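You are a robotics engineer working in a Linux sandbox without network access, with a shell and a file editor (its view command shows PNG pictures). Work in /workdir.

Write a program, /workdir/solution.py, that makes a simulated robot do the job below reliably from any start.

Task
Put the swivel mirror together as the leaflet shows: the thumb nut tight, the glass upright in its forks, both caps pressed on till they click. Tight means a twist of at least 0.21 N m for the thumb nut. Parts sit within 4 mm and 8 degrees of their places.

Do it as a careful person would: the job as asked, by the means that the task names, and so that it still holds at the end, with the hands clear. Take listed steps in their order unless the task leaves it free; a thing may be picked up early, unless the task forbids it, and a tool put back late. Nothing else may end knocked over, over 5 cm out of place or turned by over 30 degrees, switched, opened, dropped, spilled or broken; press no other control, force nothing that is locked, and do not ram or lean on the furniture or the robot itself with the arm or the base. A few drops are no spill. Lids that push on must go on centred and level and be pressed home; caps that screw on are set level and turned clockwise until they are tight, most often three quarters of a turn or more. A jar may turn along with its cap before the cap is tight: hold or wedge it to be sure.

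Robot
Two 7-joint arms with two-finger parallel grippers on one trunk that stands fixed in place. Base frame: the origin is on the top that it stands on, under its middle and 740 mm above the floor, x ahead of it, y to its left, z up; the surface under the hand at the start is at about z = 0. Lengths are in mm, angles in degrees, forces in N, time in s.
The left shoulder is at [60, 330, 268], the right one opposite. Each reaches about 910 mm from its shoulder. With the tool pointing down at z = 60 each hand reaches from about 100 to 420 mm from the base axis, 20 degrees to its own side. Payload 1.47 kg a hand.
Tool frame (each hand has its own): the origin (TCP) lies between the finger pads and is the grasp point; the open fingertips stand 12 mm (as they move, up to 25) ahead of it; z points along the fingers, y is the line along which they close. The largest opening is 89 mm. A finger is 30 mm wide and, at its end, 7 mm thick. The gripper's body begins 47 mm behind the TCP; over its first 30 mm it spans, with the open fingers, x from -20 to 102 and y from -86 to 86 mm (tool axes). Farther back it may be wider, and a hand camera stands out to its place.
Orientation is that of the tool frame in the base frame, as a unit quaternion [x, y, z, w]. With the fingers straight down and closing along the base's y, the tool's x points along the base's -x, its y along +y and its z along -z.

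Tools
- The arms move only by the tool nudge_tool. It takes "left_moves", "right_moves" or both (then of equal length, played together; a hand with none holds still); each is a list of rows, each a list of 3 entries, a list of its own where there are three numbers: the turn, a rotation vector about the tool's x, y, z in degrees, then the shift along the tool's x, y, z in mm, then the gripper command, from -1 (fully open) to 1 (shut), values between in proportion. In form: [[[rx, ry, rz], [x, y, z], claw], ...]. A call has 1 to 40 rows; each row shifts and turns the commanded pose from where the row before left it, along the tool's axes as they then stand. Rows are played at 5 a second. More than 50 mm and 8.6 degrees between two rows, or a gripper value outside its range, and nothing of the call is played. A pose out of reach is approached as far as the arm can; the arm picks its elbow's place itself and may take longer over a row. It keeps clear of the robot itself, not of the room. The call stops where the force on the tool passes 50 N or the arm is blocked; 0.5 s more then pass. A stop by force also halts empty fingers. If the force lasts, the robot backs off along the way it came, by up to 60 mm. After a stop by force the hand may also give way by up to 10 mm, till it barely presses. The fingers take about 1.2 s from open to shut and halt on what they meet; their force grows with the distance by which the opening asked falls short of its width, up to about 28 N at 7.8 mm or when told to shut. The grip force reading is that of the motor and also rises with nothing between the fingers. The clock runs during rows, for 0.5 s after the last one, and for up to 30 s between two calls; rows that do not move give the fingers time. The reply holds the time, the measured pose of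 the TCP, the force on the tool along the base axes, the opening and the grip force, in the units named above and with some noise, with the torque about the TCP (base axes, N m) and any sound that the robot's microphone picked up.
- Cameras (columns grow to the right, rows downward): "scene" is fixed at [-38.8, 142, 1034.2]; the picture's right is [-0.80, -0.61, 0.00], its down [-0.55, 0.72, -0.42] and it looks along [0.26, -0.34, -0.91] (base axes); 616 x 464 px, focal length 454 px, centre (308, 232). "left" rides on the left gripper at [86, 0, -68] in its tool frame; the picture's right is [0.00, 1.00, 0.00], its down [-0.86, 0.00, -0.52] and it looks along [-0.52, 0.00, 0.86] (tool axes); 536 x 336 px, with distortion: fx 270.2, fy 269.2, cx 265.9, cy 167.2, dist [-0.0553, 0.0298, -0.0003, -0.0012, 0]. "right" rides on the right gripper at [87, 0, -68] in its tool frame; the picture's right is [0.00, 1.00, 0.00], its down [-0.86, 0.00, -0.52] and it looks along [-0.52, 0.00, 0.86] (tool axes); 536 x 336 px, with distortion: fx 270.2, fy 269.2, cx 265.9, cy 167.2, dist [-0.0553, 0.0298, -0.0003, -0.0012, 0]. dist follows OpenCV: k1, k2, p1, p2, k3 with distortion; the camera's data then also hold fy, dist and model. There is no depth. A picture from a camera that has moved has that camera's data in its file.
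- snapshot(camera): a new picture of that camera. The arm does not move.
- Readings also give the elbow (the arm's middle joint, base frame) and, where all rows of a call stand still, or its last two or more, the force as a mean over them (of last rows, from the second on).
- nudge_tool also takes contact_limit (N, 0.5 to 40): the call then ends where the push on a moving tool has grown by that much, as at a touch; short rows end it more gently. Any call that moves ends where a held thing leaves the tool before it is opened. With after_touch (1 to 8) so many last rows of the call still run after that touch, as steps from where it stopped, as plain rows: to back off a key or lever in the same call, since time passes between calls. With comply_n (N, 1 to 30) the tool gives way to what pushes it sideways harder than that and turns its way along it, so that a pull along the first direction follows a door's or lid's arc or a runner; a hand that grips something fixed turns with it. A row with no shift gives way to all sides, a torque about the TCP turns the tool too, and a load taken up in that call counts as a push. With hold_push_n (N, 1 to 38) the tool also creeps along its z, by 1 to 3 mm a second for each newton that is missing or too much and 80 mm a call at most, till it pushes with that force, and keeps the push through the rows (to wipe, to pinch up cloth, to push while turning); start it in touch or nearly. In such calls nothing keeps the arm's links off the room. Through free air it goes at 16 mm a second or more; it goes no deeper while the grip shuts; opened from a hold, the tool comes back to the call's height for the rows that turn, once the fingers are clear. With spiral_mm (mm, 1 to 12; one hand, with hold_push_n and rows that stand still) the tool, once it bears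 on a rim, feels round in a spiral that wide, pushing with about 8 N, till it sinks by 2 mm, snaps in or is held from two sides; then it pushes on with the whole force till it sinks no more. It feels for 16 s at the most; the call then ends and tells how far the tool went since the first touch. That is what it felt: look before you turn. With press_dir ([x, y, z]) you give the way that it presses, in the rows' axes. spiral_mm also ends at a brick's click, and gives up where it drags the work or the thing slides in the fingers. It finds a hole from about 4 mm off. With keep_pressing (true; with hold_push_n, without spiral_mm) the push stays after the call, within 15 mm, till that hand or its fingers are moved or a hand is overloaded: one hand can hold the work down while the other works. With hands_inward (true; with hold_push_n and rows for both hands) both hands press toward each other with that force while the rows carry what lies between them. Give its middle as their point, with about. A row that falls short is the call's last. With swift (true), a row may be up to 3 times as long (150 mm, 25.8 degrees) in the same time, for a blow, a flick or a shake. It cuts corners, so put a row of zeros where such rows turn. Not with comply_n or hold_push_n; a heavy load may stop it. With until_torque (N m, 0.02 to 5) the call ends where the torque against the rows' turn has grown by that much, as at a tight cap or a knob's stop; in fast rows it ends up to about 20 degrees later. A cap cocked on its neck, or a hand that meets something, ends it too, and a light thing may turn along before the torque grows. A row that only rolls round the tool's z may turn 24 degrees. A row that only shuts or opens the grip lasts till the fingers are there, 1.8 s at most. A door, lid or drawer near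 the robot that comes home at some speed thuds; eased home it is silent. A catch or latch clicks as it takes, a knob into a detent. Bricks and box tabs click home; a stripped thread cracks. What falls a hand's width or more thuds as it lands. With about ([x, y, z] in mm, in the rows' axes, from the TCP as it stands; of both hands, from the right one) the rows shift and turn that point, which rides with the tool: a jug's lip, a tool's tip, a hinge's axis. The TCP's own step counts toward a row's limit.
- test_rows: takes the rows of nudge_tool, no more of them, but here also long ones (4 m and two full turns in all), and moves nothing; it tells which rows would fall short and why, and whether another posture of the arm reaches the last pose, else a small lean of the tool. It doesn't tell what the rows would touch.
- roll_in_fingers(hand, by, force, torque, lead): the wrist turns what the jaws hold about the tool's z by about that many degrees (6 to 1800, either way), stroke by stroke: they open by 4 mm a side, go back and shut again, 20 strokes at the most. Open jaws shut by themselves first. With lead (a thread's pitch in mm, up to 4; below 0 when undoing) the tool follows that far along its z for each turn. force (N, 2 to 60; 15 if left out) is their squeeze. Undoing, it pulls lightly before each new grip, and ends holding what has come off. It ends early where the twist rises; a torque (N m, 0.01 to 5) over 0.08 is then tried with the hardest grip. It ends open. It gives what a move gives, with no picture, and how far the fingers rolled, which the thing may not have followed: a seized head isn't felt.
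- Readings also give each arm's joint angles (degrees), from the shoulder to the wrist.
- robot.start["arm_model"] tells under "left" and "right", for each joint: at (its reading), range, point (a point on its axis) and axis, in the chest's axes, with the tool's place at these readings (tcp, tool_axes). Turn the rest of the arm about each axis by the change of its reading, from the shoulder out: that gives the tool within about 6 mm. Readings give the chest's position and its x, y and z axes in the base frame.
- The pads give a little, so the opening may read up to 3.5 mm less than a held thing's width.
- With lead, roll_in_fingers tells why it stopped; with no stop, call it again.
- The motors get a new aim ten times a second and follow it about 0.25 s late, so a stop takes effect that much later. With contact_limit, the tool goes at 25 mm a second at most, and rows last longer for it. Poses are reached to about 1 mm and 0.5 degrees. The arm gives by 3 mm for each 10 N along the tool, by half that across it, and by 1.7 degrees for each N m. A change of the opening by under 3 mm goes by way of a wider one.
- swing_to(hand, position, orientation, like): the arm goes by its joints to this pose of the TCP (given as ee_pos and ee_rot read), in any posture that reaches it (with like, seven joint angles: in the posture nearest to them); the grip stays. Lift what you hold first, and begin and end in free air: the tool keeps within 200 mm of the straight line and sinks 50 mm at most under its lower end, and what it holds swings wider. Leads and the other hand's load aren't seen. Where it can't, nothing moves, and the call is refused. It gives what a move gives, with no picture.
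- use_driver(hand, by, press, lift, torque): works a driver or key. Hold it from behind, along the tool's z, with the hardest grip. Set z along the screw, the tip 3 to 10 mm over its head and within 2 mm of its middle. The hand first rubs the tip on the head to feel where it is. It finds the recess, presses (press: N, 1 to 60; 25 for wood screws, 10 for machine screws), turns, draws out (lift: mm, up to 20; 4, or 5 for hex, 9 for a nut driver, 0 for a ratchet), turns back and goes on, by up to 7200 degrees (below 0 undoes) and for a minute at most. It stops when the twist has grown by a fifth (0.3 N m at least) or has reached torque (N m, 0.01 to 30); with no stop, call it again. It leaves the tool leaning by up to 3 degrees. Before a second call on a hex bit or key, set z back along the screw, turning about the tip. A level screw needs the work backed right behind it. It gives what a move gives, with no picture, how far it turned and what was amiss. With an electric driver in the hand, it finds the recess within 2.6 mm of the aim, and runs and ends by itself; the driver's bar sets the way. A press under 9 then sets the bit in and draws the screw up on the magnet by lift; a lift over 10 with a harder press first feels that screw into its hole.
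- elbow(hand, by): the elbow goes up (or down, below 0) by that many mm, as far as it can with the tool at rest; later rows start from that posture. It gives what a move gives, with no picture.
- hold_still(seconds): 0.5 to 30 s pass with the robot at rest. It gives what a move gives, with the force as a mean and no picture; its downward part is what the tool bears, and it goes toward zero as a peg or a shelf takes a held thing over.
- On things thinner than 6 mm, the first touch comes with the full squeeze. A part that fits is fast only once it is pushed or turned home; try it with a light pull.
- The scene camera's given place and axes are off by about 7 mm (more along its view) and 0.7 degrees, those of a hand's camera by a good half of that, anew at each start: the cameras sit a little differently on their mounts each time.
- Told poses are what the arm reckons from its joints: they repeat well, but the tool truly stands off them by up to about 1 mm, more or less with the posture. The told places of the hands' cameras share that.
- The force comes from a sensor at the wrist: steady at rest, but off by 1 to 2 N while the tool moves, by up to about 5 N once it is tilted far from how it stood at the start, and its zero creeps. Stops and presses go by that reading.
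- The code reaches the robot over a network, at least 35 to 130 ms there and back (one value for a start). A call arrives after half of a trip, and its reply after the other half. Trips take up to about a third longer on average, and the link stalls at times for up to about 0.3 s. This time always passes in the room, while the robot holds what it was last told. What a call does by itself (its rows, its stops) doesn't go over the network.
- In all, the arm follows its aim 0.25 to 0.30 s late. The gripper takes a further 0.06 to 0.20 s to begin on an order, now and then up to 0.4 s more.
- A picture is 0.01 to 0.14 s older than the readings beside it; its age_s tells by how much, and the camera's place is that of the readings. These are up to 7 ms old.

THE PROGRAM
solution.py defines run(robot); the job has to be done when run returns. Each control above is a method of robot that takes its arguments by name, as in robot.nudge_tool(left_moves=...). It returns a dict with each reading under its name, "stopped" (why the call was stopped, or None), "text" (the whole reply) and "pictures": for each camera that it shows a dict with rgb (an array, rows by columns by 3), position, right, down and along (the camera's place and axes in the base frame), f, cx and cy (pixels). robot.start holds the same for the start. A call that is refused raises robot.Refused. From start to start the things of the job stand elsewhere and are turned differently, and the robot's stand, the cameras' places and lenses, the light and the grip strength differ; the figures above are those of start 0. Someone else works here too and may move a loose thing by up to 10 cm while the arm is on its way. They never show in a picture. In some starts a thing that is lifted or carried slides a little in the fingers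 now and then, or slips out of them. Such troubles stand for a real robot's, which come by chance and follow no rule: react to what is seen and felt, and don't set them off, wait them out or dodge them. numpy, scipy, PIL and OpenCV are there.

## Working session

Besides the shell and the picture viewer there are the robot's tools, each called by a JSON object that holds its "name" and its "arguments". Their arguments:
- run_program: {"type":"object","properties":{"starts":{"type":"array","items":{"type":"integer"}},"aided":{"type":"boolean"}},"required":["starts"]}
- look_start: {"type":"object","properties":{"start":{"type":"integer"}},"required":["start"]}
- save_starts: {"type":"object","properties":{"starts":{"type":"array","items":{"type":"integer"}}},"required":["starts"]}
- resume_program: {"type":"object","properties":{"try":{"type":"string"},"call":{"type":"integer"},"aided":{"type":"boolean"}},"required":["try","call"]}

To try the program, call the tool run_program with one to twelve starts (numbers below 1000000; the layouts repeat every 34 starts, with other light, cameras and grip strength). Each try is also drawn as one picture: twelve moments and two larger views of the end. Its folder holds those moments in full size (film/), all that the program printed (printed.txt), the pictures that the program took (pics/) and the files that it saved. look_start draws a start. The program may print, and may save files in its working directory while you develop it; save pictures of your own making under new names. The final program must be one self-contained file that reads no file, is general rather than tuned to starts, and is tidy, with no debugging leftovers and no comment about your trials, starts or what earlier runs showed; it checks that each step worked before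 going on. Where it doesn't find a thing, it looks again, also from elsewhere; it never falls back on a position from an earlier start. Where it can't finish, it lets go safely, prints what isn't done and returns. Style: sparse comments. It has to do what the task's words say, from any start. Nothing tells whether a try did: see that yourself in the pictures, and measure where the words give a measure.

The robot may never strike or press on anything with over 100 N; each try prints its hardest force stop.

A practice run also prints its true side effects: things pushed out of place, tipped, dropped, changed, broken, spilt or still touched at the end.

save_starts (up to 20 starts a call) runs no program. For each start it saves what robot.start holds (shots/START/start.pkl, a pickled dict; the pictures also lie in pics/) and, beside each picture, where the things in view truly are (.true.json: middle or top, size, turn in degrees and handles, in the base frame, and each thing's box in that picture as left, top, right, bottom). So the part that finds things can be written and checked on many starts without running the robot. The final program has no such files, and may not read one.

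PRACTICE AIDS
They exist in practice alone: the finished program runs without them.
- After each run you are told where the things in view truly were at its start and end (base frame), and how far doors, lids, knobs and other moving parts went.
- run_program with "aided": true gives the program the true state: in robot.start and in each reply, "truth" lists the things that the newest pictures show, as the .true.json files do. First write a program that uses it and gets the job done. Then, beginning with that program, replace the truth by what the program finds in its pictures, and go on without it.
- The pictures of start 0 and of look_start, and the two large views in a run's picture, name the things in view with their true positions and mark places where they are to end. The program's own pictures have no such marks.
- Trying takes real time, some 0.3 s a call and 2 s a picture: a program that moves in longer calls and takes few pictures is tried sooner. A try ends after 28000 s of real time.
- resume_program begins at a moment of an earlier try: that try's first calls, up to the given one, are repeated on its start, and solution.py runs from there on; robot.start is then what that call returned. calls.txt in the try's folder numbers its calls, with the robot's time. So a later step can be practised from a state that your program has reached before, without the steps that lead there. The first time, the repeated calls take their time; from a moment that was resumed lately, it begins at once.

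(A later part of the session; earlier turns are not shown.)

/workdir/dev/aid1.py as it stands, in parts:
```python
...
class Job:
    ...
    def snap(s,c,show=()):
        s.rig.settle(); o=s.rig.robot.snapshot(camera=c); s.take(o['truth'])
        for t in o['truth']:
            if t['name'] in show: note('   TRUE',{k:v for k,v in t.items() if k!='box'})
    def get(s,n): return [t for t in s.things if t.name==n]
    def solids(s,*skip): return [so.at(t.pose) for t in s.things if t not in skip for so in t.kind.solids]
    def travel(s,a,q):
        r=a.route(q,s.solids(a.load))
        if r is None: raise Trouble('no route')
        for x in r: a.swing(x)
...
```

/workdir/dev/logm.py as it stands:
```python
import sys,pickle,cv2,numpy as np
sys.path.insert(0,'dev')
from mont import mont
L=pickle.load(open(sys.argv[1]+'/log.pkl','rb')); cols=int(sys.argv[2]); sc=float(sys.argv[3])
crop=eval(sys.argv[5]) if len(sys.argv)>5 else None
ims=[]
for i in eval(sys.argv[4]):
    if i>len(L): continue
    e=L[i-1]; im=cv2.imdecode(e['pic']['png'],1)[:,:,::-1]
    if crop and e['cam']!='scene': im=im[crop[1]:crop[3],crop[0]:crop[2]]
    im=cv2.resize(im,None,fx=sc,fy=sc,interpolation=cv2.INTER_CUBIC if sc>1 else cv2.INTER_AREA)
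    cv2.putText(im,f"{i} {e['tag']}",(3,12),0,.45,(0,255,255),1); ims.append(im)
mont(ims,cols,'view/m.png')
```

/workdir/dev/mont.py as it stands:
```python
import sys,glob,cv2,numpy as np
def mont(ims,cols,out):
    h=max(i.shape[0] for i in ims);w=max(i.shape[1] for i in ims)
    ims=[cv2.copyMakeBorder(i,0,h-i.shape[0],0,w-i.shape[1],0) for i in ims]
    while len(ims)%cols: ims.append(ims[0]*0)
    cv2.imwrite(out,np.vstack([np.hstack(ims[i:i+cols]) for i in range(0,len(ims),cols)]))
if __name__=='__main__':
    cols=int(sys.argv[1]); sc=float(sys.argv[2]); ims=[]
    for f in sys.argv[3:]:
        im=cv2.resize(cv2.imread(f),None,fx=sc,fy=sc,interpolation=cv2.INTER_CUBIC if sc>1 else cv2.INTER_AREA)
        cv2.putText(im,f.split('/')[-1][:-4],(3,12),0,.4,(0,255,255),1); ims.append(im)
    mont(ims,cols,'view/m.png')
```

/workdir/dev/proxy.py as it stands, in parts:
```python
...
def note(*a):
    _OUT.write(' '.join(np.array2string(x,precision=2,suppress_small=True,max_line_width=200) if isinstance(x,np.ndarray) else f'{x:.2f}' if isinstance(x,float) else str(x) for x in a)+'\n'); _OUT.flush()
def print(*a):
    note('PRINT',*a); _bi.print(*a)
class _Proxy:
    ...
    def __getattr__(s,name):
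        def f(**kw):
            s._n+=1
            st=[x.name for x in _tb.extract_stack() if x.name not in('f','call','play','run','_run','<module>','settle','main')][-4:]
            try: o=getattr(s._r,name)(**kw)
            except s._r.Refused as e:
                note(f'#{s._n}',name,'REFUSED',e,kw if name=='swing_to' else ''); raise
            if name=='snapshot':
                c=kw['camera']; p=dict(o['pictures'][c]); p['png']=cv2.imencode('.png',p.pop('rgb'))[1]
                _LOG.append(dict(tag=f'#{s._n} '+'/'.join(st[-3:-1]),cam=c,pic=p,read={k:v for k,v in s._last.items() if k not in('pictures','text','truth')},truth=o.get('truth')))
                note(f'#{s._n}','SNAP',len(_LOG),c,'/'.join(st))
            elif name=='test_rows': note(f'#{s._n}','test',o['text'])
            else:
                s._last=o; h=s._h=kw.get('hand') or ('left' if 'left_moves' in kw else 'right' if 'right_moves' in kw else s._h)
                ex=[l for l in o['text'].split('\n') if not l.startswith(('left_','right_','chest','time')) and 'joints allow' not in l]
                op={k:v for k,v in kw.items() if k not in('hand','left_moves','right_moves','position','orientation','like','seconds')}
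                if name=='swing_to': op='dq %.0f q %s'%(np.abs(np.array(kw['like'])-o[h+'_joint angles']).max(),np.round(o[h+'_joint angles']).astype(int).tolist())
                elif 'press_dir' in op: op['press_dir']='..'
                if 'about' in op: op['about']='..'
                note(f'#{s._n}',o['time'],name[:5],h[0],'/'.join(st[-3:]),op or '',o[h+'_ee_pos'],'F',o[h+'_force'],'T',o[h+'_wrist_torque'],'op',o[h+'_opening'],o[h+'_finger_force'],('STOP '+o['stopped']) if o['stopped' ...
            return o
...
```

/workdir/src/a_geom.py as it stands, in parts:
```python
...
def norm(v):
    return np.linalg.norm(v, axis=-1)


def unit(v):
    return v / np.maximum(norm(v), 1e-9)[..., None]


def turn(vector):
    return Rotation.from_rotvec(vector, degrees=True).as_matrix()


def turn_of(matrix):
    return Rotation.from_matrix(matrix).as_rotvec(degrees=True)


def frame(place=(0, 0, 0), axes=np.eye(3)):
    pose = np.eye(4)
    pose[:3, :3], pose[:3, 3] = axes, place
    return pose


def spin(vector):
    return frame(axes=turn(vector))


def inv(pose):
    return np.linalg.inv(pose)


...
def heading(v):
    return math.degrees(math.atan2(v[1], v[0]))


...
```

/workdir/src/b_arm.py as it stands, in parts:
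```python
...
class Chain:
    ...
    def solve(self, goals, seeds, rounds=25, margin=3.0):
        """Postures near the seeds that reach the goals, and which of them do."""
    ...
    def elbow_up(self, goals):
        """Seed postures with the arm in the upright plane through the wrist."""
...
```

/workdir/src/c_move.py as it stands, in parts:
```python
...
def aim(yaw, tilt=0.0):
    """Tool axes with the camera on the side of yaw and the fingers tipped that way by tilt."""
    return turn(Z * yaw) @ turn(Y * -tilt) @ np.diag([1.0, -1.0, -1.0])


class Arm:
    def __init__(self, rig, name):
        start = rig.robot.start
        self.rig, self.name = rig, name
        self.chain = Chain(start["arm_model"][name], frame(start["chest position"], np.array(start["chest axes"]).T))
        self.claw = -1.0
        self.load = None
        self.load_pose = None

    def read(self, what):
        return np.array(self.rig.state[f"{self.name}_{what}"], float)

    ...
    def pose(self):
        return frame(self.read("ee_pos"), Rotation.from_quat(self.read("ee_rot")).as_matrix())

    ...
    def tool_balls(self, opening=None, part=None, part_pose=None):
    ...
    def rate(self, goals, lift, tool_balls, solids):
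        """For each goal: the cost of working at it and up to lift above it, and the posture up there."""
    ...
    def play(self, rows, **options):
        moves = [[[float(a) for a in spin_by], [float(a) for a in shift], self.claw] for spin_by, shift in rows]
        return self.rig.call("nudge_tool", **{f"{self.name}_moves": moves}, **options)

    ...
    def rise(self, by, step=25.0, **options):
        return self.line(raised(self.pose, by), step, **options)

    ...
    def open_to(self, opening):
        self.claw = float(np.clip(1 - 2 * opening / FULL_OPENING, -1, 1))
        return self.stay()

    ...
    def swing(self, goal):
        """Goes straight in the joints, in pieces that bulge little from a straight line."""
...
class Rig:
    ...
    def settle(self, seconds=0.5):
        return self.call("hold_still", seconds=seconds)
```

```bash
cd /workdir; grep -v -e SNAP -e "hold_ . [a-z_/]*snap" runs/005_start23/trace.txt | sed "s/'name': //; s/'centre': //; s/'size': \[[^]]*\], //; s/\.0\([],]\)/\1/g; s/, /,/g" | cut -c1-330 | awk 'NR>6'
```

```text
#15 22.60 swing l _run_code/survey/swing dq 0 q [20,-34,0,124,0,90,-135] [340.6,229.8,369.7] F [-0.3,0.2,0] T [-0.03,-0.03,0] op 88.80 0.10 
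#18 26.90 swing l _run_code/survey/swing dq 1 q [19,-34,0,124,0,90,-46] [339.8,230,370.3] F [0.2,-0.2,-0.2] T [0.03,0.02,0.01] op 88.80 0.10 
#21 30.60 swing l _run_code/survey/swing dq 0 q [20,-34,0,124,0,90,45] [339.5,229.9,369.9] F [-0.3,-0.3,-0.2] T [0.03,-0.04,-0.01] op 88.80 0.00 
#24 34.20 swing l _run_code/survey/swing dq 1 q [19,-34,0,124,0,90,134] [339.6,230.1,369.5] F [-0.1,0.1,-0.5] T [-0.02,0,-0.02] op 88.80 0.00 
#29 39.80 swing l _run_module_as_main/_run_code/swing dq 1 q [-46,-40,1,128,0,92,0] [250,520,369.9] F [0,-0.3,-0.5] T [0.04,0,-0.01] op 88.80 0.00 
== fetch trinket dish 2.90
#30 41.50 nudge r fetch/open_to/stay  [340,-230.2,369.8] F [0.1,0,0.1] T [0,0.03,0.01] op 43.60 0.00 
#31 47.70 swing r fetch/travel/swing dq 5 q [50,6,8,134,26,61,-143] [182,17.2,95.3] F [0.4,0.1,0.1] T [-0.02,0.04,0.01] op 43.60 0.00 
   TRUE {'trinket dish',[181,17,9],'yaw': -86,'tilt': 0,'foot_top_z': [0,18]}
#34 49.80 nudge r _run_code/fetch/line  [183,17.5,48.2] F [0.5,0.1,0.2] T [-0.02,0.04,0.01] op 43.60 0.00 
#35 50.80 hold_ r _run_module_as_main/_run_code/fetch  [182.7,17,48] F [0.4,-0.1,-0.1] T [0.01,0.06,-0.01] op 43.60 0.10 
#36 51.90 nudge r _run_code/fetch/line {'contact_limit': 5} [182.7,17,35.3] F [0.2,0,-0.2] T [-0.02,0.04,0.01] op 43.60 0.00 
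   TRUE {'trinket dish',[181,17,9],'yaw': -86,'tilt': 0,'foot_top_z': [0,18]}
#39 54.60 nudge r fetch/open_to/stay  [182.8,16.9,35.4] F [0.2,0,0] T [0,0.03,0] op 24.00 28.40 
#40 55.70 nudge r fetch/rise/line  [182.4,16.6,95] F [0,0,-0.4] T [0.01,0,-0.01] op 24.00 28.00 
   TRUE {'trinket dish',[181,17,69],'yaw': -86,'tilt': 0,'foot_top_z': [60,78]}
#43 58.00 swing r fetch/travel/swing dq 1 q [53,-4,3,127,24,78,-137] [182.8,16.5,200] F [0.7,0.2,-0.6] T [-0.05,0.09,0.02] op 24.00 27.90 
#44 61.40 swing r fetch/travel/swing dq 1 q [16,-24,24,156,14,17,-2] [405.8,-80.6,200] F [0.1,-0.4,-0.5] T [0.07,0.01,0.01] op 24.00 27.80 
#45 62.20 swing r fetch/travel/swing dq 1 q [15,-20,25,158,14,11,-2] [405.6,-80.5,174.3] F [0.5,-0.1,-0.1] T [0.02,0.08,0.02] op 24.00 27.70 
   TRUE {'mirror foot',[407,-80,62],'yaw': -173,'tilt': 0,'foot_top_z': [0,124]}
   TRUE {'trinket dish',[408,-79,149],'yaw': 120,'tilt': 0,'foot_top_z': [139,158]}
#48 64.10 nudge r _run_code/onto/line  [405.2,-80.9,163.5] F [0.6,-0.4,0] T [0.04,0.1,0.03] op 24.00 28.50 
   TRUE {'trinket dish',[407,-79,138],'yaw': 120,'tilt': 0,'foot_top_z': [128,147]}
#51 66.80 nudge r _run_code/onto/line {'contact_limit': 4} [405.5,-80.5,157.9] F [-0.3,-0.2,-0.3] T [0.03,0.02,0] op 24.00 28.10 STOP stopped in row 5 (right hand): the force on the tool changed by as much as was asked; the commanded pose now lies on the row's line,as far along as the tool got
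#52 77.30 nudge r _run_code/onto/stay {'hold_push_n': 6,'spiral_mm': 3,'press_dir': '..'} [404.9,-80.4,78.3] F [0.4,-0.1,0.2] T [0.01,0.1,0.01] op 24.00 27.50  the right tool went since the first touch: [-0.8,0.2,-68.6]
#53 78.40 hold_ r _run_module_as_main/_run_code/onto  [404.9,-80.4,78.3] F [0.4,-0.1,0.3] T [0,0.1,0.01] op 24.00 27.90 
#54 79.70 nudge r _run_code/onto/line {'contact_limit': 6} [405.3,-80.5,70.1] F [0.3,-0.1,0.3] T [0.01,0.09,0.01] op 24.00 28.10 STOP stopped in row 1 (right hand): the force on the tool changed by as much as was asked; the commanded pose now lies on the row's line,as far along as the tool got
#55 80.70 hold_ r _run_module_as_main/_run_code/onto  [405.1,-80.5,70.1] F [0.3,0,0.1] T [-0.01,0.07,0] op 24.00 28.30 
bottom at 34.57
   TRUE {'trinket dish',[407,-79,44],'yaw': 120,'tilt': 1,'foot_top_z': [34,53]}
#58 83.00 nudge r drop/open_to/stay  [405.2,-80.4,70.2] F [0.1,0,0.2] T [0.01,0.03,0] op 34.00 0.10 
#59 84.90 nudge r drop/rise/line  [405.4,-81.3,195.4] F [0.2,0,0.6] T [-0.02,0.07,0] op 34.00 0.10 
   TRUE {'mirror foot',[407,-79,62],'yaw': -173,'tilt': 0,'foot_top_z': [0,124]}
   TRUE {'trinket dish',[407,-79,27],'yaw': 120,'tilt': 0,'foot_top_z': [18,36]}
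== fetch stem sleeve 2.01
#62 87.00 nudge r fetch/open_to/stay  [405.6,-81,195.2] F [0,-0.2,0.4] T [0.01,0.03,0] op 43.90 0.10 
#63 89.30 swing r fetch/travel/swing dq 2 q [68,-32,2,166,1,46,1] [152.6,-80.6,116.4] F [-0.2,-0.1,-0.1] T [0.02,-0.02,0] op 43.90 0.00 
   TRUE {'stem sleeve',[153,-81,30],'yaw': 98,'tilt': 0,'foot_top_z': [0,60]}
#66 91.30 nudge r _run_code/fetch/line  [153.1,-81.7,69.6] F [-0.2,0,0.2] T [-0.01,-0.03,0] op 43.90 0.10 
#67 92.40 hold_ r _run_module_as_main/_run_code/fetch  [152.9,-81.7,69.8] F [0.1,-0.1,0.3] T [0.02,0.02,-0.01] op 43.90 0.10 
#68 93.50 nudge r _run_code/fetch/line {'contact_limit': 5} [153,-81.3,56.2] F [0.2,-0.1,0.1] T [0.02,0.04,0] op 43.90 0.00 
   TRUE {'stem sleeve',[153,-81,30],'yaw': 98,'tilt': 0,'foot_top_z': [0,60]}
#71 95.90 nudge r fetch/open_to/stay  [153.1,-81.2,56.4] F [0.3,0.1,0.1] T [-0.01,0.06,0] op 21.10 28.10 
#72 97.10 nudge r fetch/rise/line  [153.3,-81.4,116.3] F [0.3,-0.2,-0.3] T [0.04,0.05,0] op 21.10 28.40 
   TRUE {'stem sleeve',[153,-81,90],'yaw': 97,'tilt': 0,'foot_top_z': [60,120]}
#75 100.50 swing r fetch/travel/swing dq 0 q [36,-7,0,127,0,61,6] [405.5,-79.5,219] F [-0.1,0.4,-0.1] T [-0.05,0,0] op 21.10 28.10 
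   TRUE {'mirror foot',[407,-79,62],'yaw': -173,'tilt': 0,'foot_top_z': [0,124]}
   TRUE {'stem sleeve',[405,-80,193],'yaw': 59,'tilt': 0,'foot_top_z': [163,223]}
#78 103.30 nudge r _run_code/onto/line  [408.7,-80.1,185.1] F [0,0,0.1] T [0,0.01,0] op 21.10 28.10 
   TRUE {'stem sleeve',[408,-80,159],'yaw': 59,'tilt': 0,'foot_top_z': [129,189]}
#81 106.60 nudge r _run_code/onto/line {'contact_limit': 4} [407,-80.2,171.2] F [0.3,0.7,0.1] T [0.04,0.06,0] op 21.10 28.20 
#82 107.70 hold_ r _run_module_as_main/_run_code/onto  [407,-80.1,171.1] F [0.3,0.5,-0.1] T [0.03,0.03,0] op 21.10 27.50 
#83 108.70 nudge r _run_code/onto/line {'contact_limit': 6} [407.4,-79.9,167.5] F [0.1,0.6,0] T [0.06,-0.04,0] op 20.40 28.10 STOP stopped in row 1 (right hand): the force on the tool changed by as much as was asked; the commanded pose now lies on the row's line,as far along as the tool got
#84 109.80 hold_ r _run_module_as_main/_run_code/onto  [407.1,-80,167.6] F [1.1,2.1,0] T [0.15,-0.07,-0.01] op 20.40 28.10 
bottom at 110.70
   TRUE {'stem sleeve',[407,-80,142],'yaw': 50,'tilt': 1,'foot_top_z': [112,172]}
#87 112.10 nudge r drop/open_to/stay  [407.1,-80,167.5] F [0,0.1,0.2] T [-0.02,0.01,0.01] op 34.80 0.10 
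#88 113.40 nudge r drop/rise/line  [406.7,-80.2,248.1] F [0.2,0,-0.1] T [0.01,0.05,0] op 34.80 0.00 
   TRUE {'mirror foot',[407,-79,62],'yaw': -173,'tilt': 0,'foot_top_z': [0,124]}
   TRUE {'trinket dish',[407,-79,27],'yaw': 120,'tilt': 0,'foot_top_z': [18,36]}
   TRUE {'stem sleeve',[408,-80,66],'yaw': 78,'tilt': 0,'foot_top_z': [36,96]}
== fetch cross bar 4.45
#91 115.70 nudge r fetch/open_to/stay  [406.9,-80.3,247.6] F [0,0.1,0.1] T [0,0,0.01] op 43.60 0.00 
#92 117.10 swing r fetch/travel/swing dq 0 q [16,-10,0,154,0,36,12] [387.3,-233.6,87] F [0,0,-0.3] T [-0.01,0,0] op 43.60 0.00 
   TRUE {'cross bar',[387,-234,8],'yaw': -176,'tilt': 0,'foot_top_z': [0,16]}
#95 119.20 nudge r _run_code/fetch/line  [385.9,-234.5,38.5] F [0.2,0.7,-0.2] T [-0.09,0.04,0] op 43.60 0.00 
#96 120.50 hold_ r _run_module_as_main/_run_code/fetch  [385.9,-234.4,38.8] F [0.1,0,0] T [0,0.03,0] op 43.60 0.00 
#97 121.50 nudge r _run_code/fetch/line {'contact_limit': 5} [387.7,-234.1,26.6] F [0,0.1,0.2] T [0,0.01,0.01] op 43.60 0.00 
   TRUE {'cross bar',[387,-234,8],'yaw': -176,'tilt': 0,'foot_top_z': [0,16]}
#100 124.00 nudge r fetch/open_to/stay  [387.7,-234.1,26.9] F [0.2,0.2,0.1] T [-0.03,0.02,0.01] op 22.10 27.70 
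#101 125.20 nudge r fetch/rise/line  [387.1,-234.4,87.4] F [0.1,0,-0.4] T [0,0.01,-0.01] op 22.10 28.00 
   TRUE {'cross bar',[386,-234,68],'yaw': -176,'tilt': 0,'foot_top_z': [60,76]}
#104 128.70 swing r fetch/travel/swing dq 4 q [32,-9,4,123,1,66,-75] [406.7,-79.2,253] F [0.3,0.1,-0.5] T [0,0.05,0] op 22.10 28.10 
   TRUE {'mirror foot',[407,-79,62],'yaw': -173,'tilt': 0,'foot_top_z': [0,124]}
   TRUE {'cross bar',[408,-81,234],'yaw': -70,'tilt': 0,'foot_top_z': [226,242]}
#107 131.20 nudge r _run_code/onto/line  [407.8,-80.3,155.3] F [-0.2,-0.1,-0.3] T [0.02,-0.03,0] op 22.10 27.90 
   TRUE {'cross bar',[408,-82,136],'yaw': -70,'tilt': 0,'foot_top_z': [128,144]}
#110 134.00 nudge r _run_code/onto/line {'contact_limit': 4} [407.5,-80.2,150.8] F [-0.1,-0.1,0.8] T [0.03,0.04,0] op 22.10 28.00 STOP stopped in row 6 (right hand): the force on the tool changed by as much as was asked; the commanded pose now lies on the row's line,as far along as the tool got
#111 138.30 nudge r _run_code/onto/stay {'hold_push_n': 6,'spiral_mm': 3,'press_dir': '..'} [407.6,-78.5,138.8] F [-0.4,0.4,0.8] T [0,0.02,0.01] op 22.10 28.00 STOP stopped in row 3 (right hand): it sank and bears again,or is held from two sides; the commanded pose is now the measured one the right tool went since the first touc
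#112 139.40 hold_ r _run_module_as_main/_run_code/onto  [407.6,-78.5,138.8] F [-0.1,0.3,0.1] T [-0.01,0.05,0.01] op 22.10 28.20 
#113 141.80 nudge r _run_code/onto/line {'contact_limit': 6} [407.3,-79.3,185.8] F [0,0.2,-0.5] T [-0.01,0,0.01] op 22.10 27.60 
#114 142.90 hold_ r _run_module_as_main/_run_code/onto  [407.3,-79.4,185.5] F [0.1,0,-0.4] T [0,0.02,0.01] op 22.10 28.00 
bottom at 158.60
   TRUE {'cross bar',[408,-81,167],'yaw': -70,'tilt': 0,'foot_top_z': [159,175]}
#117 145.10 nudge r drop/open_to/stay  [406.7,-79.9,185.3] F [-0.1,0.2,0] T [-0.02,-0.02,0] op 33.60 0.10 
#118 146.30 nudge r drop/rise/line  [406.4,-79.5,254.7] F [0.1,0.4,-0.2] T [-0.06,0.01,0] op 33.60 0.10 
   TRUE {'mirror foot',[407,-79,62],'yaw': -173,'tilt': 0,'foot_top_z': [0,124]}
   TRUE {'trinket dish',[407,-79,27],'yaw': 123,'tilt': 0,'foot_top_z': [18,36]}
   TRUE {'stem sleeve',[407,-79,66],'yaw': 76,'tilt': 0,'foot_top_z': [36,96]}
   TRUE {'cross bar',[542,-101,8],'yaw': -72,'tilt': 0,'foot_top_z': [0,16]}
== fetch thumb nut 2.32
#121 148.60 nudge r fetch/open_to/stay  [406.4,-79.5,255.4] F [-0.1,0,-0.1] T [0.02,-0.02,0] op 51.60 0.10 
#122 151.00 swing r fetch/travel/swing dq 1 q [57,39,1,86,-1,55,8] [400.2,196.2,87.6] F [-0.3,0.2,-0.1] T [-0.02,-0.04,0] op 51.60 0.00 
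   TRUE {'thumb nut',[472,144,8],'yaw': 146,'tilt': 0,'foot_top_z': [0,15]}
#125 153.60 nudge r _run_code/fetch/line  [471.3,144,39.1] F [-0.1,0.5,0.5] T [-0.08,-0.01,0] op 51.60 0.00 
#126 154.70 hold_ r _run_module_as_main/_run_code/fetch  [471.8,143.5,39.1] F [-0.3,0.3,0.2] T [-0.04,-0.04,0] op 51.60 0.00 
#127 155.70 nudge r _run_code/fetch/line {'contact_limit': 5} [471.2,144.4,27.9] F [-0.2,0.4,0.2] T [-0.04,-0.01,0] op 51.60 0.20 
   TRUE {'thumb nut',[472,144,8],'yaw': 146,'tilt': 0,'foot_top_z': [0,15]}
#130 158.20 nudge r fetch/open_to/stay  [471.8,144.3,27.7] F [0.1,0,0.4] T [-0.02,-0.03,0] op 29.50 27.80 
#131 159.30 nudge r fetch/rise/line  [471.9,144.3,87.8] F [0.1,0.4,-0.7] T [-0.05,0.01,0] op 29.50 27.80 
   TRUE {'thumb nut',[472,144,67],'yaw': 146,'tilt': 0,'foot_top_z': [60,75]}
#134 162.10 swing r fetch/travel/swing dq 1 q [35,-8,0,124,0,65,6] [407.4,-80.5,242.6] F [0,0.3,-0.7] T [-0.04,0.02,0] op 29.50 27.50 
   TRUE {'mirror foot',[407,-79,62],'yaw': -173,'tilt': 0,'foot_top_z': [0,124]}
   TRUE {'thumb nut',[407,-80,222],'yaw': 126,'tilt': 0,'foot_top_z': [214,229]}
#137 164.60 nudge r _run_module_as_main/_run_code/line  [406.9,-80.3,155.1] F [0,0.2,-0.1] T [-0.02,0,0] op 29.50 28.20 
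   TRUE {'thumb nut',[406,-81,135],'yaw': 126,'tilt': 0,'foot_top_z': [127,143]}
#140 167.00 nudge r _run_module_as_main/_run_code/line {'contact_limit': 4} [406.9,-80,151.8] F [0.6,1,0.1] T [0.01,-0.01,0] op 29.50 27.20 STOP stopped in row 4 (right hand): the force on the tool changed by as much as was asked; the commanded pose now lies on the row's line,as far along as the tool got
   TRUE {'thumb nut',[407,-80,131],'yaw': 126,'tilt': 0,'foot_top_z': [124,139]}
#143 185.60 nudge r _run_module_as_main/_run_code/stay {'hold_push_n': 6,'spiral_mm': 2} [407.9,-77.5,145.7] F [5.6,-4.3,4.9] T [-0.16,-0.17,0.02] op 28.10 28.30  the right tool went since the first touch: [0.3,1.7,-1.6]
   TRUE {'thumb nut',[408,-77,128],'yaw': 139,'tilt': 1,'foot_top_z': [120,135]}
#146 231.20 roll_ r _run_module_as_main/_run_code {'by': 360,'lead': 1.25,'torque': 0.3} [404.6,-74.4,143.1] F [0,0.3,0.2] T [-0.03,0,0] op 62.80 0.00  fingers rolled: 360.0 strokes: 5
   TRUE {'mirror foot',[408,-73,62],'yaw': 117,'tilt': 0,'foot_top_z': [0,124]}
   TRUE {'cross bar',[542,-101,8],'yaw': -72,'tilt': 0,'foot_top_z': [0,16]}
   TRUE {'thumb nut',[408,-73,126],'yaw': -176,'tilt': 0,'foot_top_z': [119,134]}
#149 262.00 roll_ r _run_module_as_main/_run_code {'by': 360,'lead': 1.25,'torque': 0.3} [408.2,-75.2,141.6] F [0.2,0.5,0] T [-0.07,0.04,-0.01] op 42.00 0.10  fingers rolled: 360.0 strokes: 4
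   TRUE {'mirror foot',[409,-74,62],'yaw': 116,'tilt': 0,'foot_top_z': [0,124]}
   TRUE {'cross bar',[542,-101,8],'yaw': -72,'tilt': 0,'foot_top_z': [0,16]}
   TRUE {'thumb nut',[409,-74,125],'yaw': -176,'tilt': 0,'foot_top_z': [117,132]}
#152 292.40 roll_ r _run_module_as_main/_run_code {'by': 360,'lead': 1.25,'torque': 0.3} [409.4,-74.6,140.3] F [-0.1,-0.2,0.2] T [0.04,0,-0.01] op 42.00 0.10  fingers rolled: 360.0 strokes: 4
   TRUE {'mirror foot',[409,-74,62],'yaw': 116,'tilt': 0,'foot_top_z': [0,124]}
   TRUE {'cross bar',[542,-101,8],'yaw': -72,'tilt': 0,'foot_top_z': [0,16]}
   TRUE {'thumb nut',[409,-74,124],'yaw': -176,'tilt': 0,'foot_top_z': [116,131]}
real 512.37
```

```bash
cd /workdir; python3 - <<'E'
s=open('dev/proxy.py').read()
s=s.replace("if x.name not in('f','call','play','run','_run','<module>','settle','main')]","if x.name not in('f','call','play','run','<module>','settle','main') and x.name[0]!='_']")
s=s.replace("note(f'#{s._n}',o['time'],name[:5]","note(f'#{s._n}','%.0f/%.0f'%(o['time'],_tm.time()-_T0),name[:5]")
s=s.replace("('STOP '+o['stopped']) if","('STOP '+o['stopped'].replace('stopped in ','').replace('the force on the tool changed by as much as was asked','touch').split('; the commanded')[0]) if")
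open('dev/proxy.py','w').write(s)
E
cat > dev/tr.sh <<'E'
#!/bin/bash
grep -v -e SNAP -e "hold_ . [a-z_/]*snap" $1/trace.txt | sed "s/'name': //; s/'centre': //; s/'size': \[[^]]*\], //; s/\.0\([],]\)/\1/g; s/, /,/g; s/'//g; s/contact_limit/cl/; s/ T \[[^]]*,\([^],]*\)\]/ Tz \1/; s/foot_top_z/z/" | cut -c1-${2:-260}
E
chmod +x dev/tr.sh
cat > dev/aid2.py <<'E'
def run(robot):
    j=Job(robot); rig=j.rig; L,a=rig.arms
    for x in rig.arms: x.rise(345-x.pose[2,3],45)
    dish=j.get('trinket dish')[0]; c=dish.pose[:3,3]
    if abs(norm(c-L.chain.shoulder)-520)<abs(norm(c-a.chain.shoulder)-520): L,a=a,L
    sg=np.sign(L.chain.shoulder[1]); T=frame((250,520*sg,370),aim(45*sg)); L.swing(L.chain.solve(T,L.chain.elbow_up(T[None]))[0][0])
    y0=heading(c-a.chain.shoulder)
    def go(T):
        cost,q=a.rate([T],0,a.tool_balls(),j.solids())
        if np.isfinite(cost[0]): j.travel(a,q[0]); j.snap(a.name)
    for y in(-120,0,120): go(frame(c+(0,0,70),aim(y0+y)))
    for y,t,d in[(90,25,(0,0,100)),(0,30,(0,0,60)),(0,-15,(0,0,90)),(0,0,(0,60,130)),(0,0,(0,-60,130)),(0,0,(50,0,160)),(-90,25,(0,0,100))]: go(frame(c+turn(Z*y0)@d,aim(y0+y,t)))
    go(frame(c+(0,0,50),aim(y0,20)))
    for w in (66,44,24,10): a.open_to(w); j.snap(a.name)
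    a.rise(100)
    if robot.start['left_ee_pos'][1]<0:
      for ax,st in[(0,.3)]*4+[(0,-.3)]*4+[(1,.3)]*4+[(1,-.3)]*3+[(1,0)]*2+[(2,5)]*3+[(2,-20),(2,20),(2,20),(2,-40)]:
        p=a.pose; a.play([(np.zeros(3),np.eye(3)[ax]*st)]); p1=a.pose; rig.settle(); note('STEP',ax,st,(inv(p)@p1)[:3,3],(inv(p)@a.pose)[:3,3],turn_of((inv(p)@a.pose)[:3,:3]))
E
cat src/a_geom.py src/b_arm.py src/c_move.py dev/aid1.py dev/aid2.py dev/proxy.py > solution.py
```

```text
(no output)
```

{"name": "run_program", "arguments": {"starts": [6,16,10,32], "aided": true}}

```text
start 6: the program ran to its end; ended at 102 s after 100 calls; force stops 0; side effects: none; picture: runs/006_start6/film.png
truly, at the start (base frame, mm): mirror foot middle [342.0, -298.0, 62.0], turned 87.0 degrees; trinket dish middle [283.0, -58.0, 9.0], turned -21.0 degrees; stem sleeve middle [397.0, 231.0, 30.0], turned -106.0 degrees; cross bar middle [271.0, 116.0, 8.0], turned -157.0 degrees; fork post middle [161.0, -344.0, 61.0], turned -84.0 degrees; round mirror middle [366.0, -481.0, 64.0], turned -71.0 degrees; thumb nut middle [415.0, -42.0, 8.0], turned 175.0 degrees; post cap middle [409.0, -592.0, 11.0], turned -177.0 degrees; post cap middle [255.0, -480.0, 11.0], turned 109.0 degrees; leaflet middle [665.0, -193.0, 133.0], turned -88.0 degrees; mirror holder middle [367.0, -481.0, 15.0], turned -71.0 degrees
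truly, at the end (base frame, mm): mirror foot middle [342.0, -298.0, 62.0], turned 87.0 degrees; trinket dish middle [283.0, -58.0, 9.0], turned -21.0 degrees; stem sleeve middle [397.0, 231.0, 30.0], turned -106.0 degrees; cross bar middle [271.0, 116.0, 8.0], turned -157.0 degrees; fork post middle [155.0, -281.0, 61.0], turned -84.0 degrees; fork post middle [161.0, -344.0, 61.0], turned -84.0 degrees; round mirror middle [366.0, -481.0, 64.0], turned -71.0 degrees; thumb nut middle [415.0, -42.0, 8.0], turned 175.0 degrees; post cap middle [255.0, -480.0, 11.0], turned 109.0 degrees; post holder middle [158.0, -313.0, 9.0], turned -84.0 degrees; mirror holder middle [367.0, -481.0, 15.0], turned -71.0 degrees; leaflet middle [665.0, -193.0, 133.0], turned -88.0 degrees

start 16: the program ran to its end; ended at 41 s after 35 calls; force stops 0; side effects: none; picture: runs/006_start16/film.png
truly, at the start (base frame, mm): mirror foot middle [416.0, -118.0, 62.0], turned -160.0 degrees; trinket dish middle [245.0, 140.0, 9.0], turned 34.0 degrees; stem sleeve middle [440.0, 53.0, 30.0], turned -31.0 degrees; cross bar middle [367.0, 415.0, 8.0], turned -115.0 degrees; fork post middle [163.0, -158.0, 61.0], turned -91.0 degrees; fork post middle [163.0, -222.0, 61.0], turned -91.0 degrees; round mirror middle [367.0, -335.0, 64.0], turned -80.0 degrees; thumb nut middle [459.0, 211.0, 8.0], turned 76.0 degrees; post cap middle [477.0, -279.0, 11.0], turned -133.0 degrees; mirror holder middle [367.0, -335.0, 15.0], turned -80.0 degrees; leaflet middle [636.0, 7.0, 133.0], turned -84.0 degrees; clipboard middle [630.0, -580.0, 9.0], turned -96.0 degrees; post holder middle [163.0, -190.0, 9.0], turned -91.0 degrees
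truly, at the end (base frame, mm): mirror foot middle [416.0, -118.0, 62.0], turned -160.0 degrees; trinket dish middle [245.0, 140.0, 9.0], turned 34.0 degrees; stem sleeve middle [440.0, 53.0, 30.0], turned -31.0 degrees; cross bar middle [367.0, 415.0, 8.0], turned -115.0 degrees; fork post middle [163.0, -158.0, 61.0], turned -91.0 degrees; fork post middle [163.0, -222.0, 61.0], turned -91.0 degrees; round mirror middle [367.0, -335.0, 64.0], turned -80.0 degrees; thumb nut middle [459.0, 211.0, 8.0], turned 76.0 degrees; post cap middle [477.0, -279.0, 11.0], turned -133.0 degrees; post cap middle [219.0, -392.0, 11.0], turned 87.0 degrees; leaflet middle [636.0, 7.0, 133.0], turned -84.0 degrees; post holder middle [163.0, -190.0, 9.0], turned -91.0 degrees
CRASH 90)),(0,0,(0,60,130)),(0,0,(0,-60,130)),(0,0,(50,0,160)),(-90,25,(0,0,100))]: go(frame(c+turn(Z*y0)@d,aim(y0+y,t)))
                                                                                                                                             ~~^^^^^^^^^^^^^^^^^^^^^^^^^^^^^^^^^^^
  File "solution.py", line 486, in go
    if np.isfinite(cost[0]): j.travel(a,q[0]); j.snap(a.name)
                             ~~~~~~~~^^^^^^^^
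  File "solution.py", line 448, in travel
    if r is None: raise Trouble('no route')
                  ^^^^^^^^^^^^^^^^^^^^^^^^^
<run_path>.Trouble: no route

start 10: the program ran to its end; ended at 56 s after 52 calls; force stops 0; side effects: none; picture: runs/006_start10/film.png
truly, at the start (base frame, mm): mirror foot middle [517.0, 41.0, 62.0], turned -2.0 degrees; trinket dish middle [306.0, -57.0, 9.0], turned -179.0 degrees; stem sleeve middle [322.0, 110.0, 30.0], turned 95.0 degrees; cross bar middle [145.0, 90.0, 8.0], turned -12.0 degrees; fork post middle [599.0, -190.0, 61.0], turned -24.0 degrees; fork post middle [658.0, -216.0, 61.0], turned -24.0 degrees; round mirror middle [769.0, 34.0, 64.0], turned 3.0 degrees; thumb nut middle [193.0, -58.0, 8.0], turned 149.0 degrees; post cap middle [497.0, -78.0, 11.0], turned -133.0 degrees; post cap middle [616.0, 14.0, 11.0], turned -54.0 degrees; post holder middle [628.0, -203.0, 9.0], turned -24.0 degrees; leaflet middle [506.0, 326.0, 133.0], turned -11.0 degrees
truly, at the end (base frame, mm): mirror foot middle [517.0, 41.0, 62.0], turned -2.0 degrees; trinket dish middle [306.0, -57.0, 9.0], turned -179.0 degrees; stem sleeve middle [322.0, 110.0, 30.0], turned 95.0 degrees; cross bar middle [145.0, 90.0, 8.0], turned -12.0 degrees; fork post middle [599.0, -190.0, 61.0], turned -24.0 degrees; fork post middle [658.0, -216.0, 61.0], turned -24.0 degrees; round mirror middle [769.0, 34.0, 64.0], turned 3.0 degrees; thumb nut middle [193.0, -58.0, 8.0], turned 149.0 degrees; post cap middle [497.0, -78.0, 11.0], turned -133.0 degrees; post cap middle [616.0, 14.0, 11.0], turned -54.0 degrees; post holder middle [628.0, -203.0, 9.0], turned -24.0 degrees; leaflet middle [506.0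, 326.0, 133.0], turned -11.0 degrees

start 32: the program ran to its end; ended at 109 s after 101 calls; force stops 0; side effects: none; picture: runs/006_start32/film.png
truly, at the start (base frame, mm): mirror foot middle [416.0, -200.0, 62.0], turned 172.0 degrees; trinket dish middle [375.0, 107.0, 9.0], turned 0.0 degrees; stem sleeve middle [260.0, -6.0, 30.0], turned 112.0 degrees; cross bar middle [365.0, 254.0, 8.0], turned 178.0 degrees; fork post middle [189.0, -264.0, 61.0], turned -69.0 degrees; fork post middle [212.0, -324.0, 61.0], turned -69.0 degrees; round mirror middle [356.0, -380.0, 64.0], turned -99.0 degrees; thumb nut middle [187.0, 112.0, 8.0], turned -139.0 degrees; post cap middle [305.0, -517.0, 11.0], turned 180.0 degrees; post cap middle [255.0, -562.0, 11.0], turned -73.0 degrees; leaflet middle [663.0, -119.0, 133.0], turned -83.0 degrees; mirror holder middle [356.0, -381.0, 15.0], turned -99.0 degrees; post holder middle [201.0, -294.0, 9.0], turned -69.0 degrees
truly, at the end (base frame, mm): mirror foot middle [416.0, -200.0, 62.0], turned 172.0 degrees; trinket dish middle [375.0, 107.0, 9.0], turned 0.0 degrees; stem sleeve middle [260.0, -6.0, 30.0], turned 112.0 degrees; cross bar middle [365.0, 254.0, 8.0], turned 178.0 degrees; fork post middle [189.0, -264.0, 61.0], turned -69.0 degrees; fork post middle [212.0, -324.0, 61.0], turned -69.0 degrees; round mirror middle [356.0, -380.0, 64.0], turned -99.0 degrees; thumb nut middle [187.0, 112.0, 8.0], turned -139.0 degrees; post cap middle [305.0, -517.0, 11.0], turned 180.0 degrees; post cap middle [255.0, -562.0, 11.0], turned -73.0 degrees; leaflet middle [663.0, -119.0, 133.0], turned -83.0 degrees; mirror holder middle [356.0, -381.0, 15.0], turned -99.0 degrees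; post holder middle [201.0, -294.0, 9.0], turned -69.0 degrees
```

```bash
cd /workdir; grep real runs/00[6-9]*/trace.txt; grep STEP runs/*_start6/trace.txt; dev/tr.sh runs/*_start16 120 | head -24
```

```text
runs/006_start10/trace.txt:real 73.16
runs/006_start16/trace.txt:real 45.63
runs/006_start32/trace.txt:real 147.96
runs/006_start6/trace.txt:real 138.43
STEP 0 0.30 [ 0.23 -0.3   0.19] [ 0.23 -0.3   0.19] [-0.1   0.06 -0.02]
STEP 0 0.30 [ 0.42 -0.11  0.05] [ 0.42 -0.11  0.05] [-0. -0.  0.]
STEP 0 0.30 [-0.  0.  0.] [-0.  0.  0.] [-0. -0.  0.]
STEP 0 0.30 [-0.  0.  0.] [-0.  0.  0.] [-0. -0.  0.]
STEP 0 -0.30 [-0.  0.  0.] [-0.  0.  0.] [-0. -0.  0.]
STEP 0 -0.30 [-0.  0.  0.] [-0.  0.  0.] [-0. -0.  0.]
STEP 0 -0.30 [-0.  0.  0.] [-0.  0.  0.] [-0. -0.  0.]
STEP 0 -0.30 [-0.55  0.15 -0.09] [-0.55  0.15 -0.09] [-0. -0.  0.]
STEP 1 0.30 [-0.  0.  0.] [-0.  0.  0.] [-0. -0.  0.]
STEP 1 0.30 [0.07 1.22 0.13] [0.   1.08 0.22] [-0. -0.  0.]
STEP 1 0.30 [ 0.03  0.   -0.09] [ 0.03  0.   -0.09] [-0. -0.  0.]
STEP 1 0.30 [0. 0. 0.] [-0.03 -0.    0.09] [-0. -0.  0.]
STEP 1 -0.30 [0. 0. 0.] [ 0.03  0.   -0.09] [-0. -0.  0.]
STEP 1 -0.30 [0. 0. 0.] [0. 0. 0.] [-0. -0.  0.]
STEP 1 -0.30 [0. 0. 0.] [0.08 0.05 0.03] [-0. -0.  0.]
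STEP 1 0 [-0.12 -0.05  0.06] [-0.12 -0.05  0.06] [-0. -0.  0.]
STEP 1 0 [ 0.03  0.   -0.09] [ 0.03  0.   -0.09] [-0. -0.  0.]
STEP 2 5 [ 0.46 -0.53  4.32] [-0.1  -0.42  4.65] [-0. -0.  0.]
STEP 2 5 [-0.   -0.18  5.  ] [-0.08 -0.23  4.97] [-0. -0.  0.]
STEP 2 5 [ 0.42 -0.56  4.83] [ 0.32 -0.53  4.69] [-0. -0.  0.]
STEP 2 -20 [  0.11   0.59 -20.4 ] [ -0.15   0.64 -19.43] [-0. -0.  0.]
STEP 2 20 [-0.31 -0.15 20.22] [-0.25 -0.2  19.81] [0.06 0.1  0.01]
STEP 2 20 [ 0.77 -0.08 19.77] [ 0.24 -0.02 19.79] [-0.06 -0.1  -0.01]
STEP 2 -40 [ -0.11   0.28 -39.74] [ -0.03   0.33 -39.71] [0.06 0.1  0.01]
#1 1/1 nudge l rise/line  [389.6,39.6,345.6] F [0.2,0,-0.1] Tz 0 op 88.80 0.00 
#2 2/2 nudge r rise/line  [416.3,-506.6,344.5] F [-0.1,0,0.1] Tz 0 op 88.80 0.10 
#3 4/4 swing l swing/swing dq 0 q [-6,-24,4,117,0,87,-70] [412.2,340.3,369.4] F [0.2,-0.1,0] Tz 0.01 op 88.80 0.10 
#4 7/6 swing l swing/swing dq 1 q [-44,-40,0,128,0,92,1] [249.8,519.9,369.5] F [-0.1,-0.1,0] Tz 0 op 88.80 0.00 
#5 10/8 swing r travel/swing/swing dq 2 q [-5,-1,21,117,7,62,131] [510,-174.1,239] F [0,0.1,-0.2] Tz 0 op 88.80 0.00 
#6 12/11 swing r travel/swing/swing dq 1 q [68,19,1,120,-1,40,120] [245.1,139.3,70] F [-0.3,0.4,0.1] Tz -0.01 op 88.80 0
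#9 17/17 swing r go/travel/swing dq 2 q [67,20,2,120,-1,41,1] [245.2,140,69.4] F [0,0,-0.1] Tz 0 op 88.80 0.00 
#12 21/21 swing r go/travel/swing dq 5 q [64,20,5,120,-2,40,-118] [244.8,140,69.7] F [-0.3,0.4,0.3] Tz 0 op 88.80 0.00 
#15 24/24 swing r go/travel/swing dq 1 q [51,20,9,116,28,52,-118] [245.1,140.6,99.6] F [-0.3,0.7,0.3] Tz 0.03 op 88.80 0
#18 28/28 swing r go/travel/swing dq 3 q [71,9,-2,145,3,-4,-2] [244.8,140,100.1] F [0.1,0.1,-1.2] Tz 0.02 op 88.80 0.10 
#19 29/28 swing r go/travel/swing dq 3 q [69,16,1,145,3,-11,-3] [244.9,139.9,60] F [0.2,-0.4,-1.3] Tz 0.05 op 88.80 0.00
#22 31/31 swing r go/travel/swing dq 0 q [70,10,-1,146,4,-6,-3] [244.8,139.4,89.4] F [0.5,-0.1,-1.3] Tz 0.05 op 88.80 0.
#23 33/32 swing r go/travel/swing dq 1 q [68,27,1,102,0,66,0] [244.5,139.5,89.5] F [-0.1,0.4,0.4] Tz 0 op 88.80 0.00 
#24 34/33 swing r go/travel/swing dq 1 q [68,27,1,102,0,66,0] [244.8,139.7,89.6] F [-0.2,0.5,0.3] Tz 0.01 op 88.80 0.00 
#27 36/37 swing r go/travel/swing dq 4 q [72,14,4,116,-1,50,8] [188.8,161.7,129.9] F [-0.1,0.4,0.2] Tz -0.01 op 88.80 0.
#30 38/39 swing r go/travel/swing dq 0 q [62,14,0,116,0,50,-7] [301.2,118.1,129.8] F [0.2,0.1,0.2] Tz -0.01 op 88.80 0.1
#33 40/43 swing r go/travel/swing dq 1 q [69,20,-1,102,0,58,0] [264.3,186.5,159.8] F [0.1,0.1,0] Tz 0 op 88.80 0.10 
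Traceback (most recent call last):
  File "solution.py",line 529,in run
    try: _run(_Proxy(robot))
         ~~~~^^^^^^^^^^^^^^^
  File "solution.py",line 488,in run
    for y,t,d in[(90,25,(0,0,100)),(0,30,(0,0,60)),(0,-15,(0,0,90)),(0,0,(0,60,130)),(0,0,(0,-60,130)),(0,0,(50,0,160)),
                                                                                                                        
```

```bash
cd /workdir; cat > dev/lib.py <<'E'
import pickle,sys,json,glob,os
sys.path.insert(0,'/workdir/dev')
from mont import mont
import numpy as np, cv2
np.set_printoptions(precision=2,suppress=True,linewidth=200)
def load(run):
    L=pickle.load(open(glob.glob('/workdir/runs/'+run)[-1]+'/log.pkl','rb'))
    for e in L:
        if 'png' in e['pic']: e['pic']['rgb']=cv2.imdecode(e['pic']['png'],1)
    return L
E
cat > dev/ba.py <<'E'
from lib import *
exec(open('src/a_geom.py').read()+open('src/b_arm.py').read())
from scipy.optimize import least_squares
M0=frame((86.5,0,-68),np.array([[0,1,0],[-.8572,0,-.515],[-.515,0,.8572]]).T); M0[:3,:3]=Rotation.from_matrix(M0[:3,:3]).as_matrix()
def proj(p,T,P):
    v=(P-T[:3,3])@T[:3,:3]; x,y=v[:,0]/v[:,2],v[:,1]/v[:,2]; k1,k2,p1,p2,k3=p['dist']; r=x*x+y*y; s=1+k1*r+k2*r*r
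    return np.c_[(x*s+2*p1*x*y+p2*(r+2*x*x))*p['f']+p['cx'],(y*s+p1*(r+2*y*y)+2*p2*x*y)*p['fy']+p['cy']]
def tool(e): c=e['cam']; return frame(e['read'][c+'_ee_pos'],Rotation.from_quat(e['read'][c+'_ee_rot']).as_matrix())
def told(e): p=e['pic']; return frame(p['position'],Rotation.from_matrix(np.array([p['right'],p['down'],p['along']]).T).as_matrix())
def edges(ch,uv,n,k):
    s=np.arange(-k,k+.01,.25); P=(uv[:,None]+s[:,None]*n[:,None]).astype(np.float32)
    pr=cv2.remap(ch,P[...,0],P[...,1],cv2.INTER_CUBIC,borderMode=cv2.BORDER_REPLICATE); g=-(pr[:,4:]-pr[:,:-4]); i=np.clip(g.argmax(1),1,g.shape[1]-2); r=np.arange(len(g))
    d=(g[r,i-1]-g[r,i+1])/(2*(g[r,i-1]-2*g[r,i]+g[r,i+1])-1e-9)
    return s[i+2]+.25*np.clip(d,-1,1),g[r,i]
a=np.radians(np.arange(0,360,4.)); C=np.c_[np.cos(a),np.sin(a),0*a]
def calib(run,mode):
    L=load(run); c0=[t['centre'] for t in L[0]['truth'] if t['name']=='trinket dish'][0]
    Mt=np.mean([inv(tool(e))@told(e) for e in L],0); Mt[:3,:3]=Rotation.from_matrix(Mt[:3,:3]).as_matrix()
    Ts=[tool(e) if mode==0 else told(e)@inv(Mt) if mode==1 else frame(tool(e)[:3,3],(told(e)@inv(Mt))[:3,:3]) for e in L]
    x=np.r_[np.zeros(6),c0[0],c0[1],18,54,4.6]
    def model(x,i,k):
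        M=frame(x[:3])@M0@spin(x[3:6]); return proj(L[i]['pic'],Ts[i]@M,C*x[9+k]+x[6:9])
    for rng in(16,8,3,2):
        obs=[]
        for i,e in enumerate(L):
            im=cv2.GaussianBlur(e['pic']['rgb'].astype(np.float32),(0,0),.7); dark=cv2.dilate((im.max(2)<45).astype(np.float32),np.ones((9,9)))
            for k in (0,1):
                if k and rng>8: continue
                uv=model(x,i,k); t=np.roll(uv,-1,0)-np.roll(uv,1,0); n=unit(np.c_[t[:,1],-t[:,0]]); n*=np.sign(((uv-uv.mean(0))*n).sum())
                s,g=edges(im[...,0]-im[...,1] if k==0 else -im[...,0],uv,n,rng if k==0 else min(rng,4))
                ok=(g>6)&(uv>4).all(1)&(uv<[531,331]).all(1)
                if k==0:
                    ok&=dark[np.clip(uv[:,1],0,335).astype(int),np.clip(uv[:,0],0,535).astype(int)]==0
                    v=(Ts[i]@M0)[:3,3]-(C*54+x[6:9]); ok&=(v*C).sum(1)<0.1*v[:,2]
                obs.append((i,k,ok,uv+s[:,None]*n,n))
        f=lambda x:[((model(x,i,k)-u)*n).sum(1)[ok] for i,k,ok,u,n in obs]
        x=least_squares(lambda x:np.r_[np.concatenate(f(x)),(x[8]-18)*300,(x[10]-4.6)*.1],x,loss='soft_l1',f_scale=.5).x
    r=f(x); print(run,L[0]['cam'],mode,x,c0[:2],'rms',np.array([np.sqrt((q**2).mean()) for q in r[::2]]))
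    return L,frame(x[:3])@M0@spin(x[3:6])
if __name__=='__main__':
  out={}
  for run in['006_start6','006_start16','006_start10','006_start32']:
    for mode in(0,1,2): out[run]=calib(run,mode)[1]
  pickle.dump(out,open('dev/mounts.pkl','wb'))
E
python3 dev/ba.py; python3 dev/logm.py runs/006_start6 2 2.2 "[11,12,13,14]" "(70,180,466,336)"
```

```text
006_start6 left 0 [  4.99   3.73  -1.81  -0.78  -0.17   0.56 283.   -58.34  18.    53.59   4.41] [283.0, -58.0] rms [1.19 1.22 1.15 0.3  0.64 1.15 0.58 0.71 0.32 0.34 1.13 1.17 1.06 1.06 1.02]
006_start6 left 1 [  5.24   4.51  -1.43  -0.8   -0.22   0.58 282.5  -59.45  18.    53.46   4.4 ] [283.0, -58.0] rms [1.18 1.21 1.22 0.35 0.52 1.18 0.58 0.9  0.36 0.33 1.1  1.16 1.01 1.02 0.99]
006_start6 left 2 [  5.05   3.85  -1.79  -0.82  -0.21   0.54 282.94 -58.33  18.    53.59   4.42] [283.0, -58.0] rms [1.22 1.18 1.25 0.29 0.56 1.19 0.61 0.66 0.32 0.35 1.07 1.14 1.06 1.01 1.04]
006_start16 right 0 [  0.14   0.69  -0.28  -0.23  -0.13   0.08 244.57 139.57  18.    53.34   4.29] [245.0, 140.0] rms [1.22 1.14 1.11 0.69 0.49 1.18 0.79 0.77 0.49]
006_start16 right 1 [  1.41   0.71  -0.59  -0.61  -0.17   0.06 244.31 139.03  18.    53.78   4.33] [245.0, 140.0] rms [1.08 1.11 1.06 0.73 0.78 1.17 0.51 0.61 0.47]
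006_start16 right 2 [  0.19   0.99  -0.3   -0.26  -0.23   0.04 244.56 139.45  18.    53.36   4.29] [245.0, 140.0] rms [1.2  1.2  1.11 0.7  0.55 1.2  0.71 0.73 0.54]
006_start10 left 0 [  7.07  -1.68  -1.04  -1.3    0.28   0.11 306.5  -57.46  18.    53.56   4.45] [306.0, -57.0] rms [1.22 1.25 1.19 0.35 0.6  1.28 0.79 0.95 0.42 0.34 1.09 1.11 1.07 1.02 1.  ]
006_start10 left 1 [  5.58  -1.06  -0.81  -1.16   0.24   0.02 305.27 -57.05  18.    53.28   4.42] [306.0, -57.0] rms [1.19 1.2  1.19 0.38 0.35 1.26 0.89 0.73 0.38 0.24 1.13 1.15 1.11 1.06 1.04]
006_start10 left 2 [  6.9   -1.59  -0.93  -1.29   0.24   0.11 306.5  -57.41  18.    53.5    4.44] [306.0, -57.0] rms [1.2  1.21 1.22 0.31 0.54 1.28 0.75 0.8  0.36 0.34 1.12 1.13 1.1  1.04 1.  ]
006_start32 left 0 [ -0.95   4.04   5.1   -0.81   0.11   0.13 374.38 106.77  18.    53.69   4.5 ] [375.0, 107.0] rms [1.2  1.17 1.13 0.32 0.59 1.26 0.9  0.87 0.22 0.38 1.1  1.15 1.08 1.06 1.04]
006_start32 left 1 [ -1.31   4.31   5.43  -0.73   0.17   0.14 374.17 106.06  18.    53.47   4.48] [375.0, 107.0] rms [1.21 1.2  1.22 0.39 0.3  1.27 0.56 0.85 0.31 0.25 1.18 1.21 1.11 1.11 1.08]
006_start32 left 2 [ -0.93   3.88   5.03  -0.79   0.16   0.07 374.4  106.75  18.    53.71   4.5 ] [375.0, 107.0] rms [1.2  1.23 1.19 0.39 0.61 1.28 0.77 0.75 0.23 0.34 1.08 1.16 1.11 1.07 1.03]
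```

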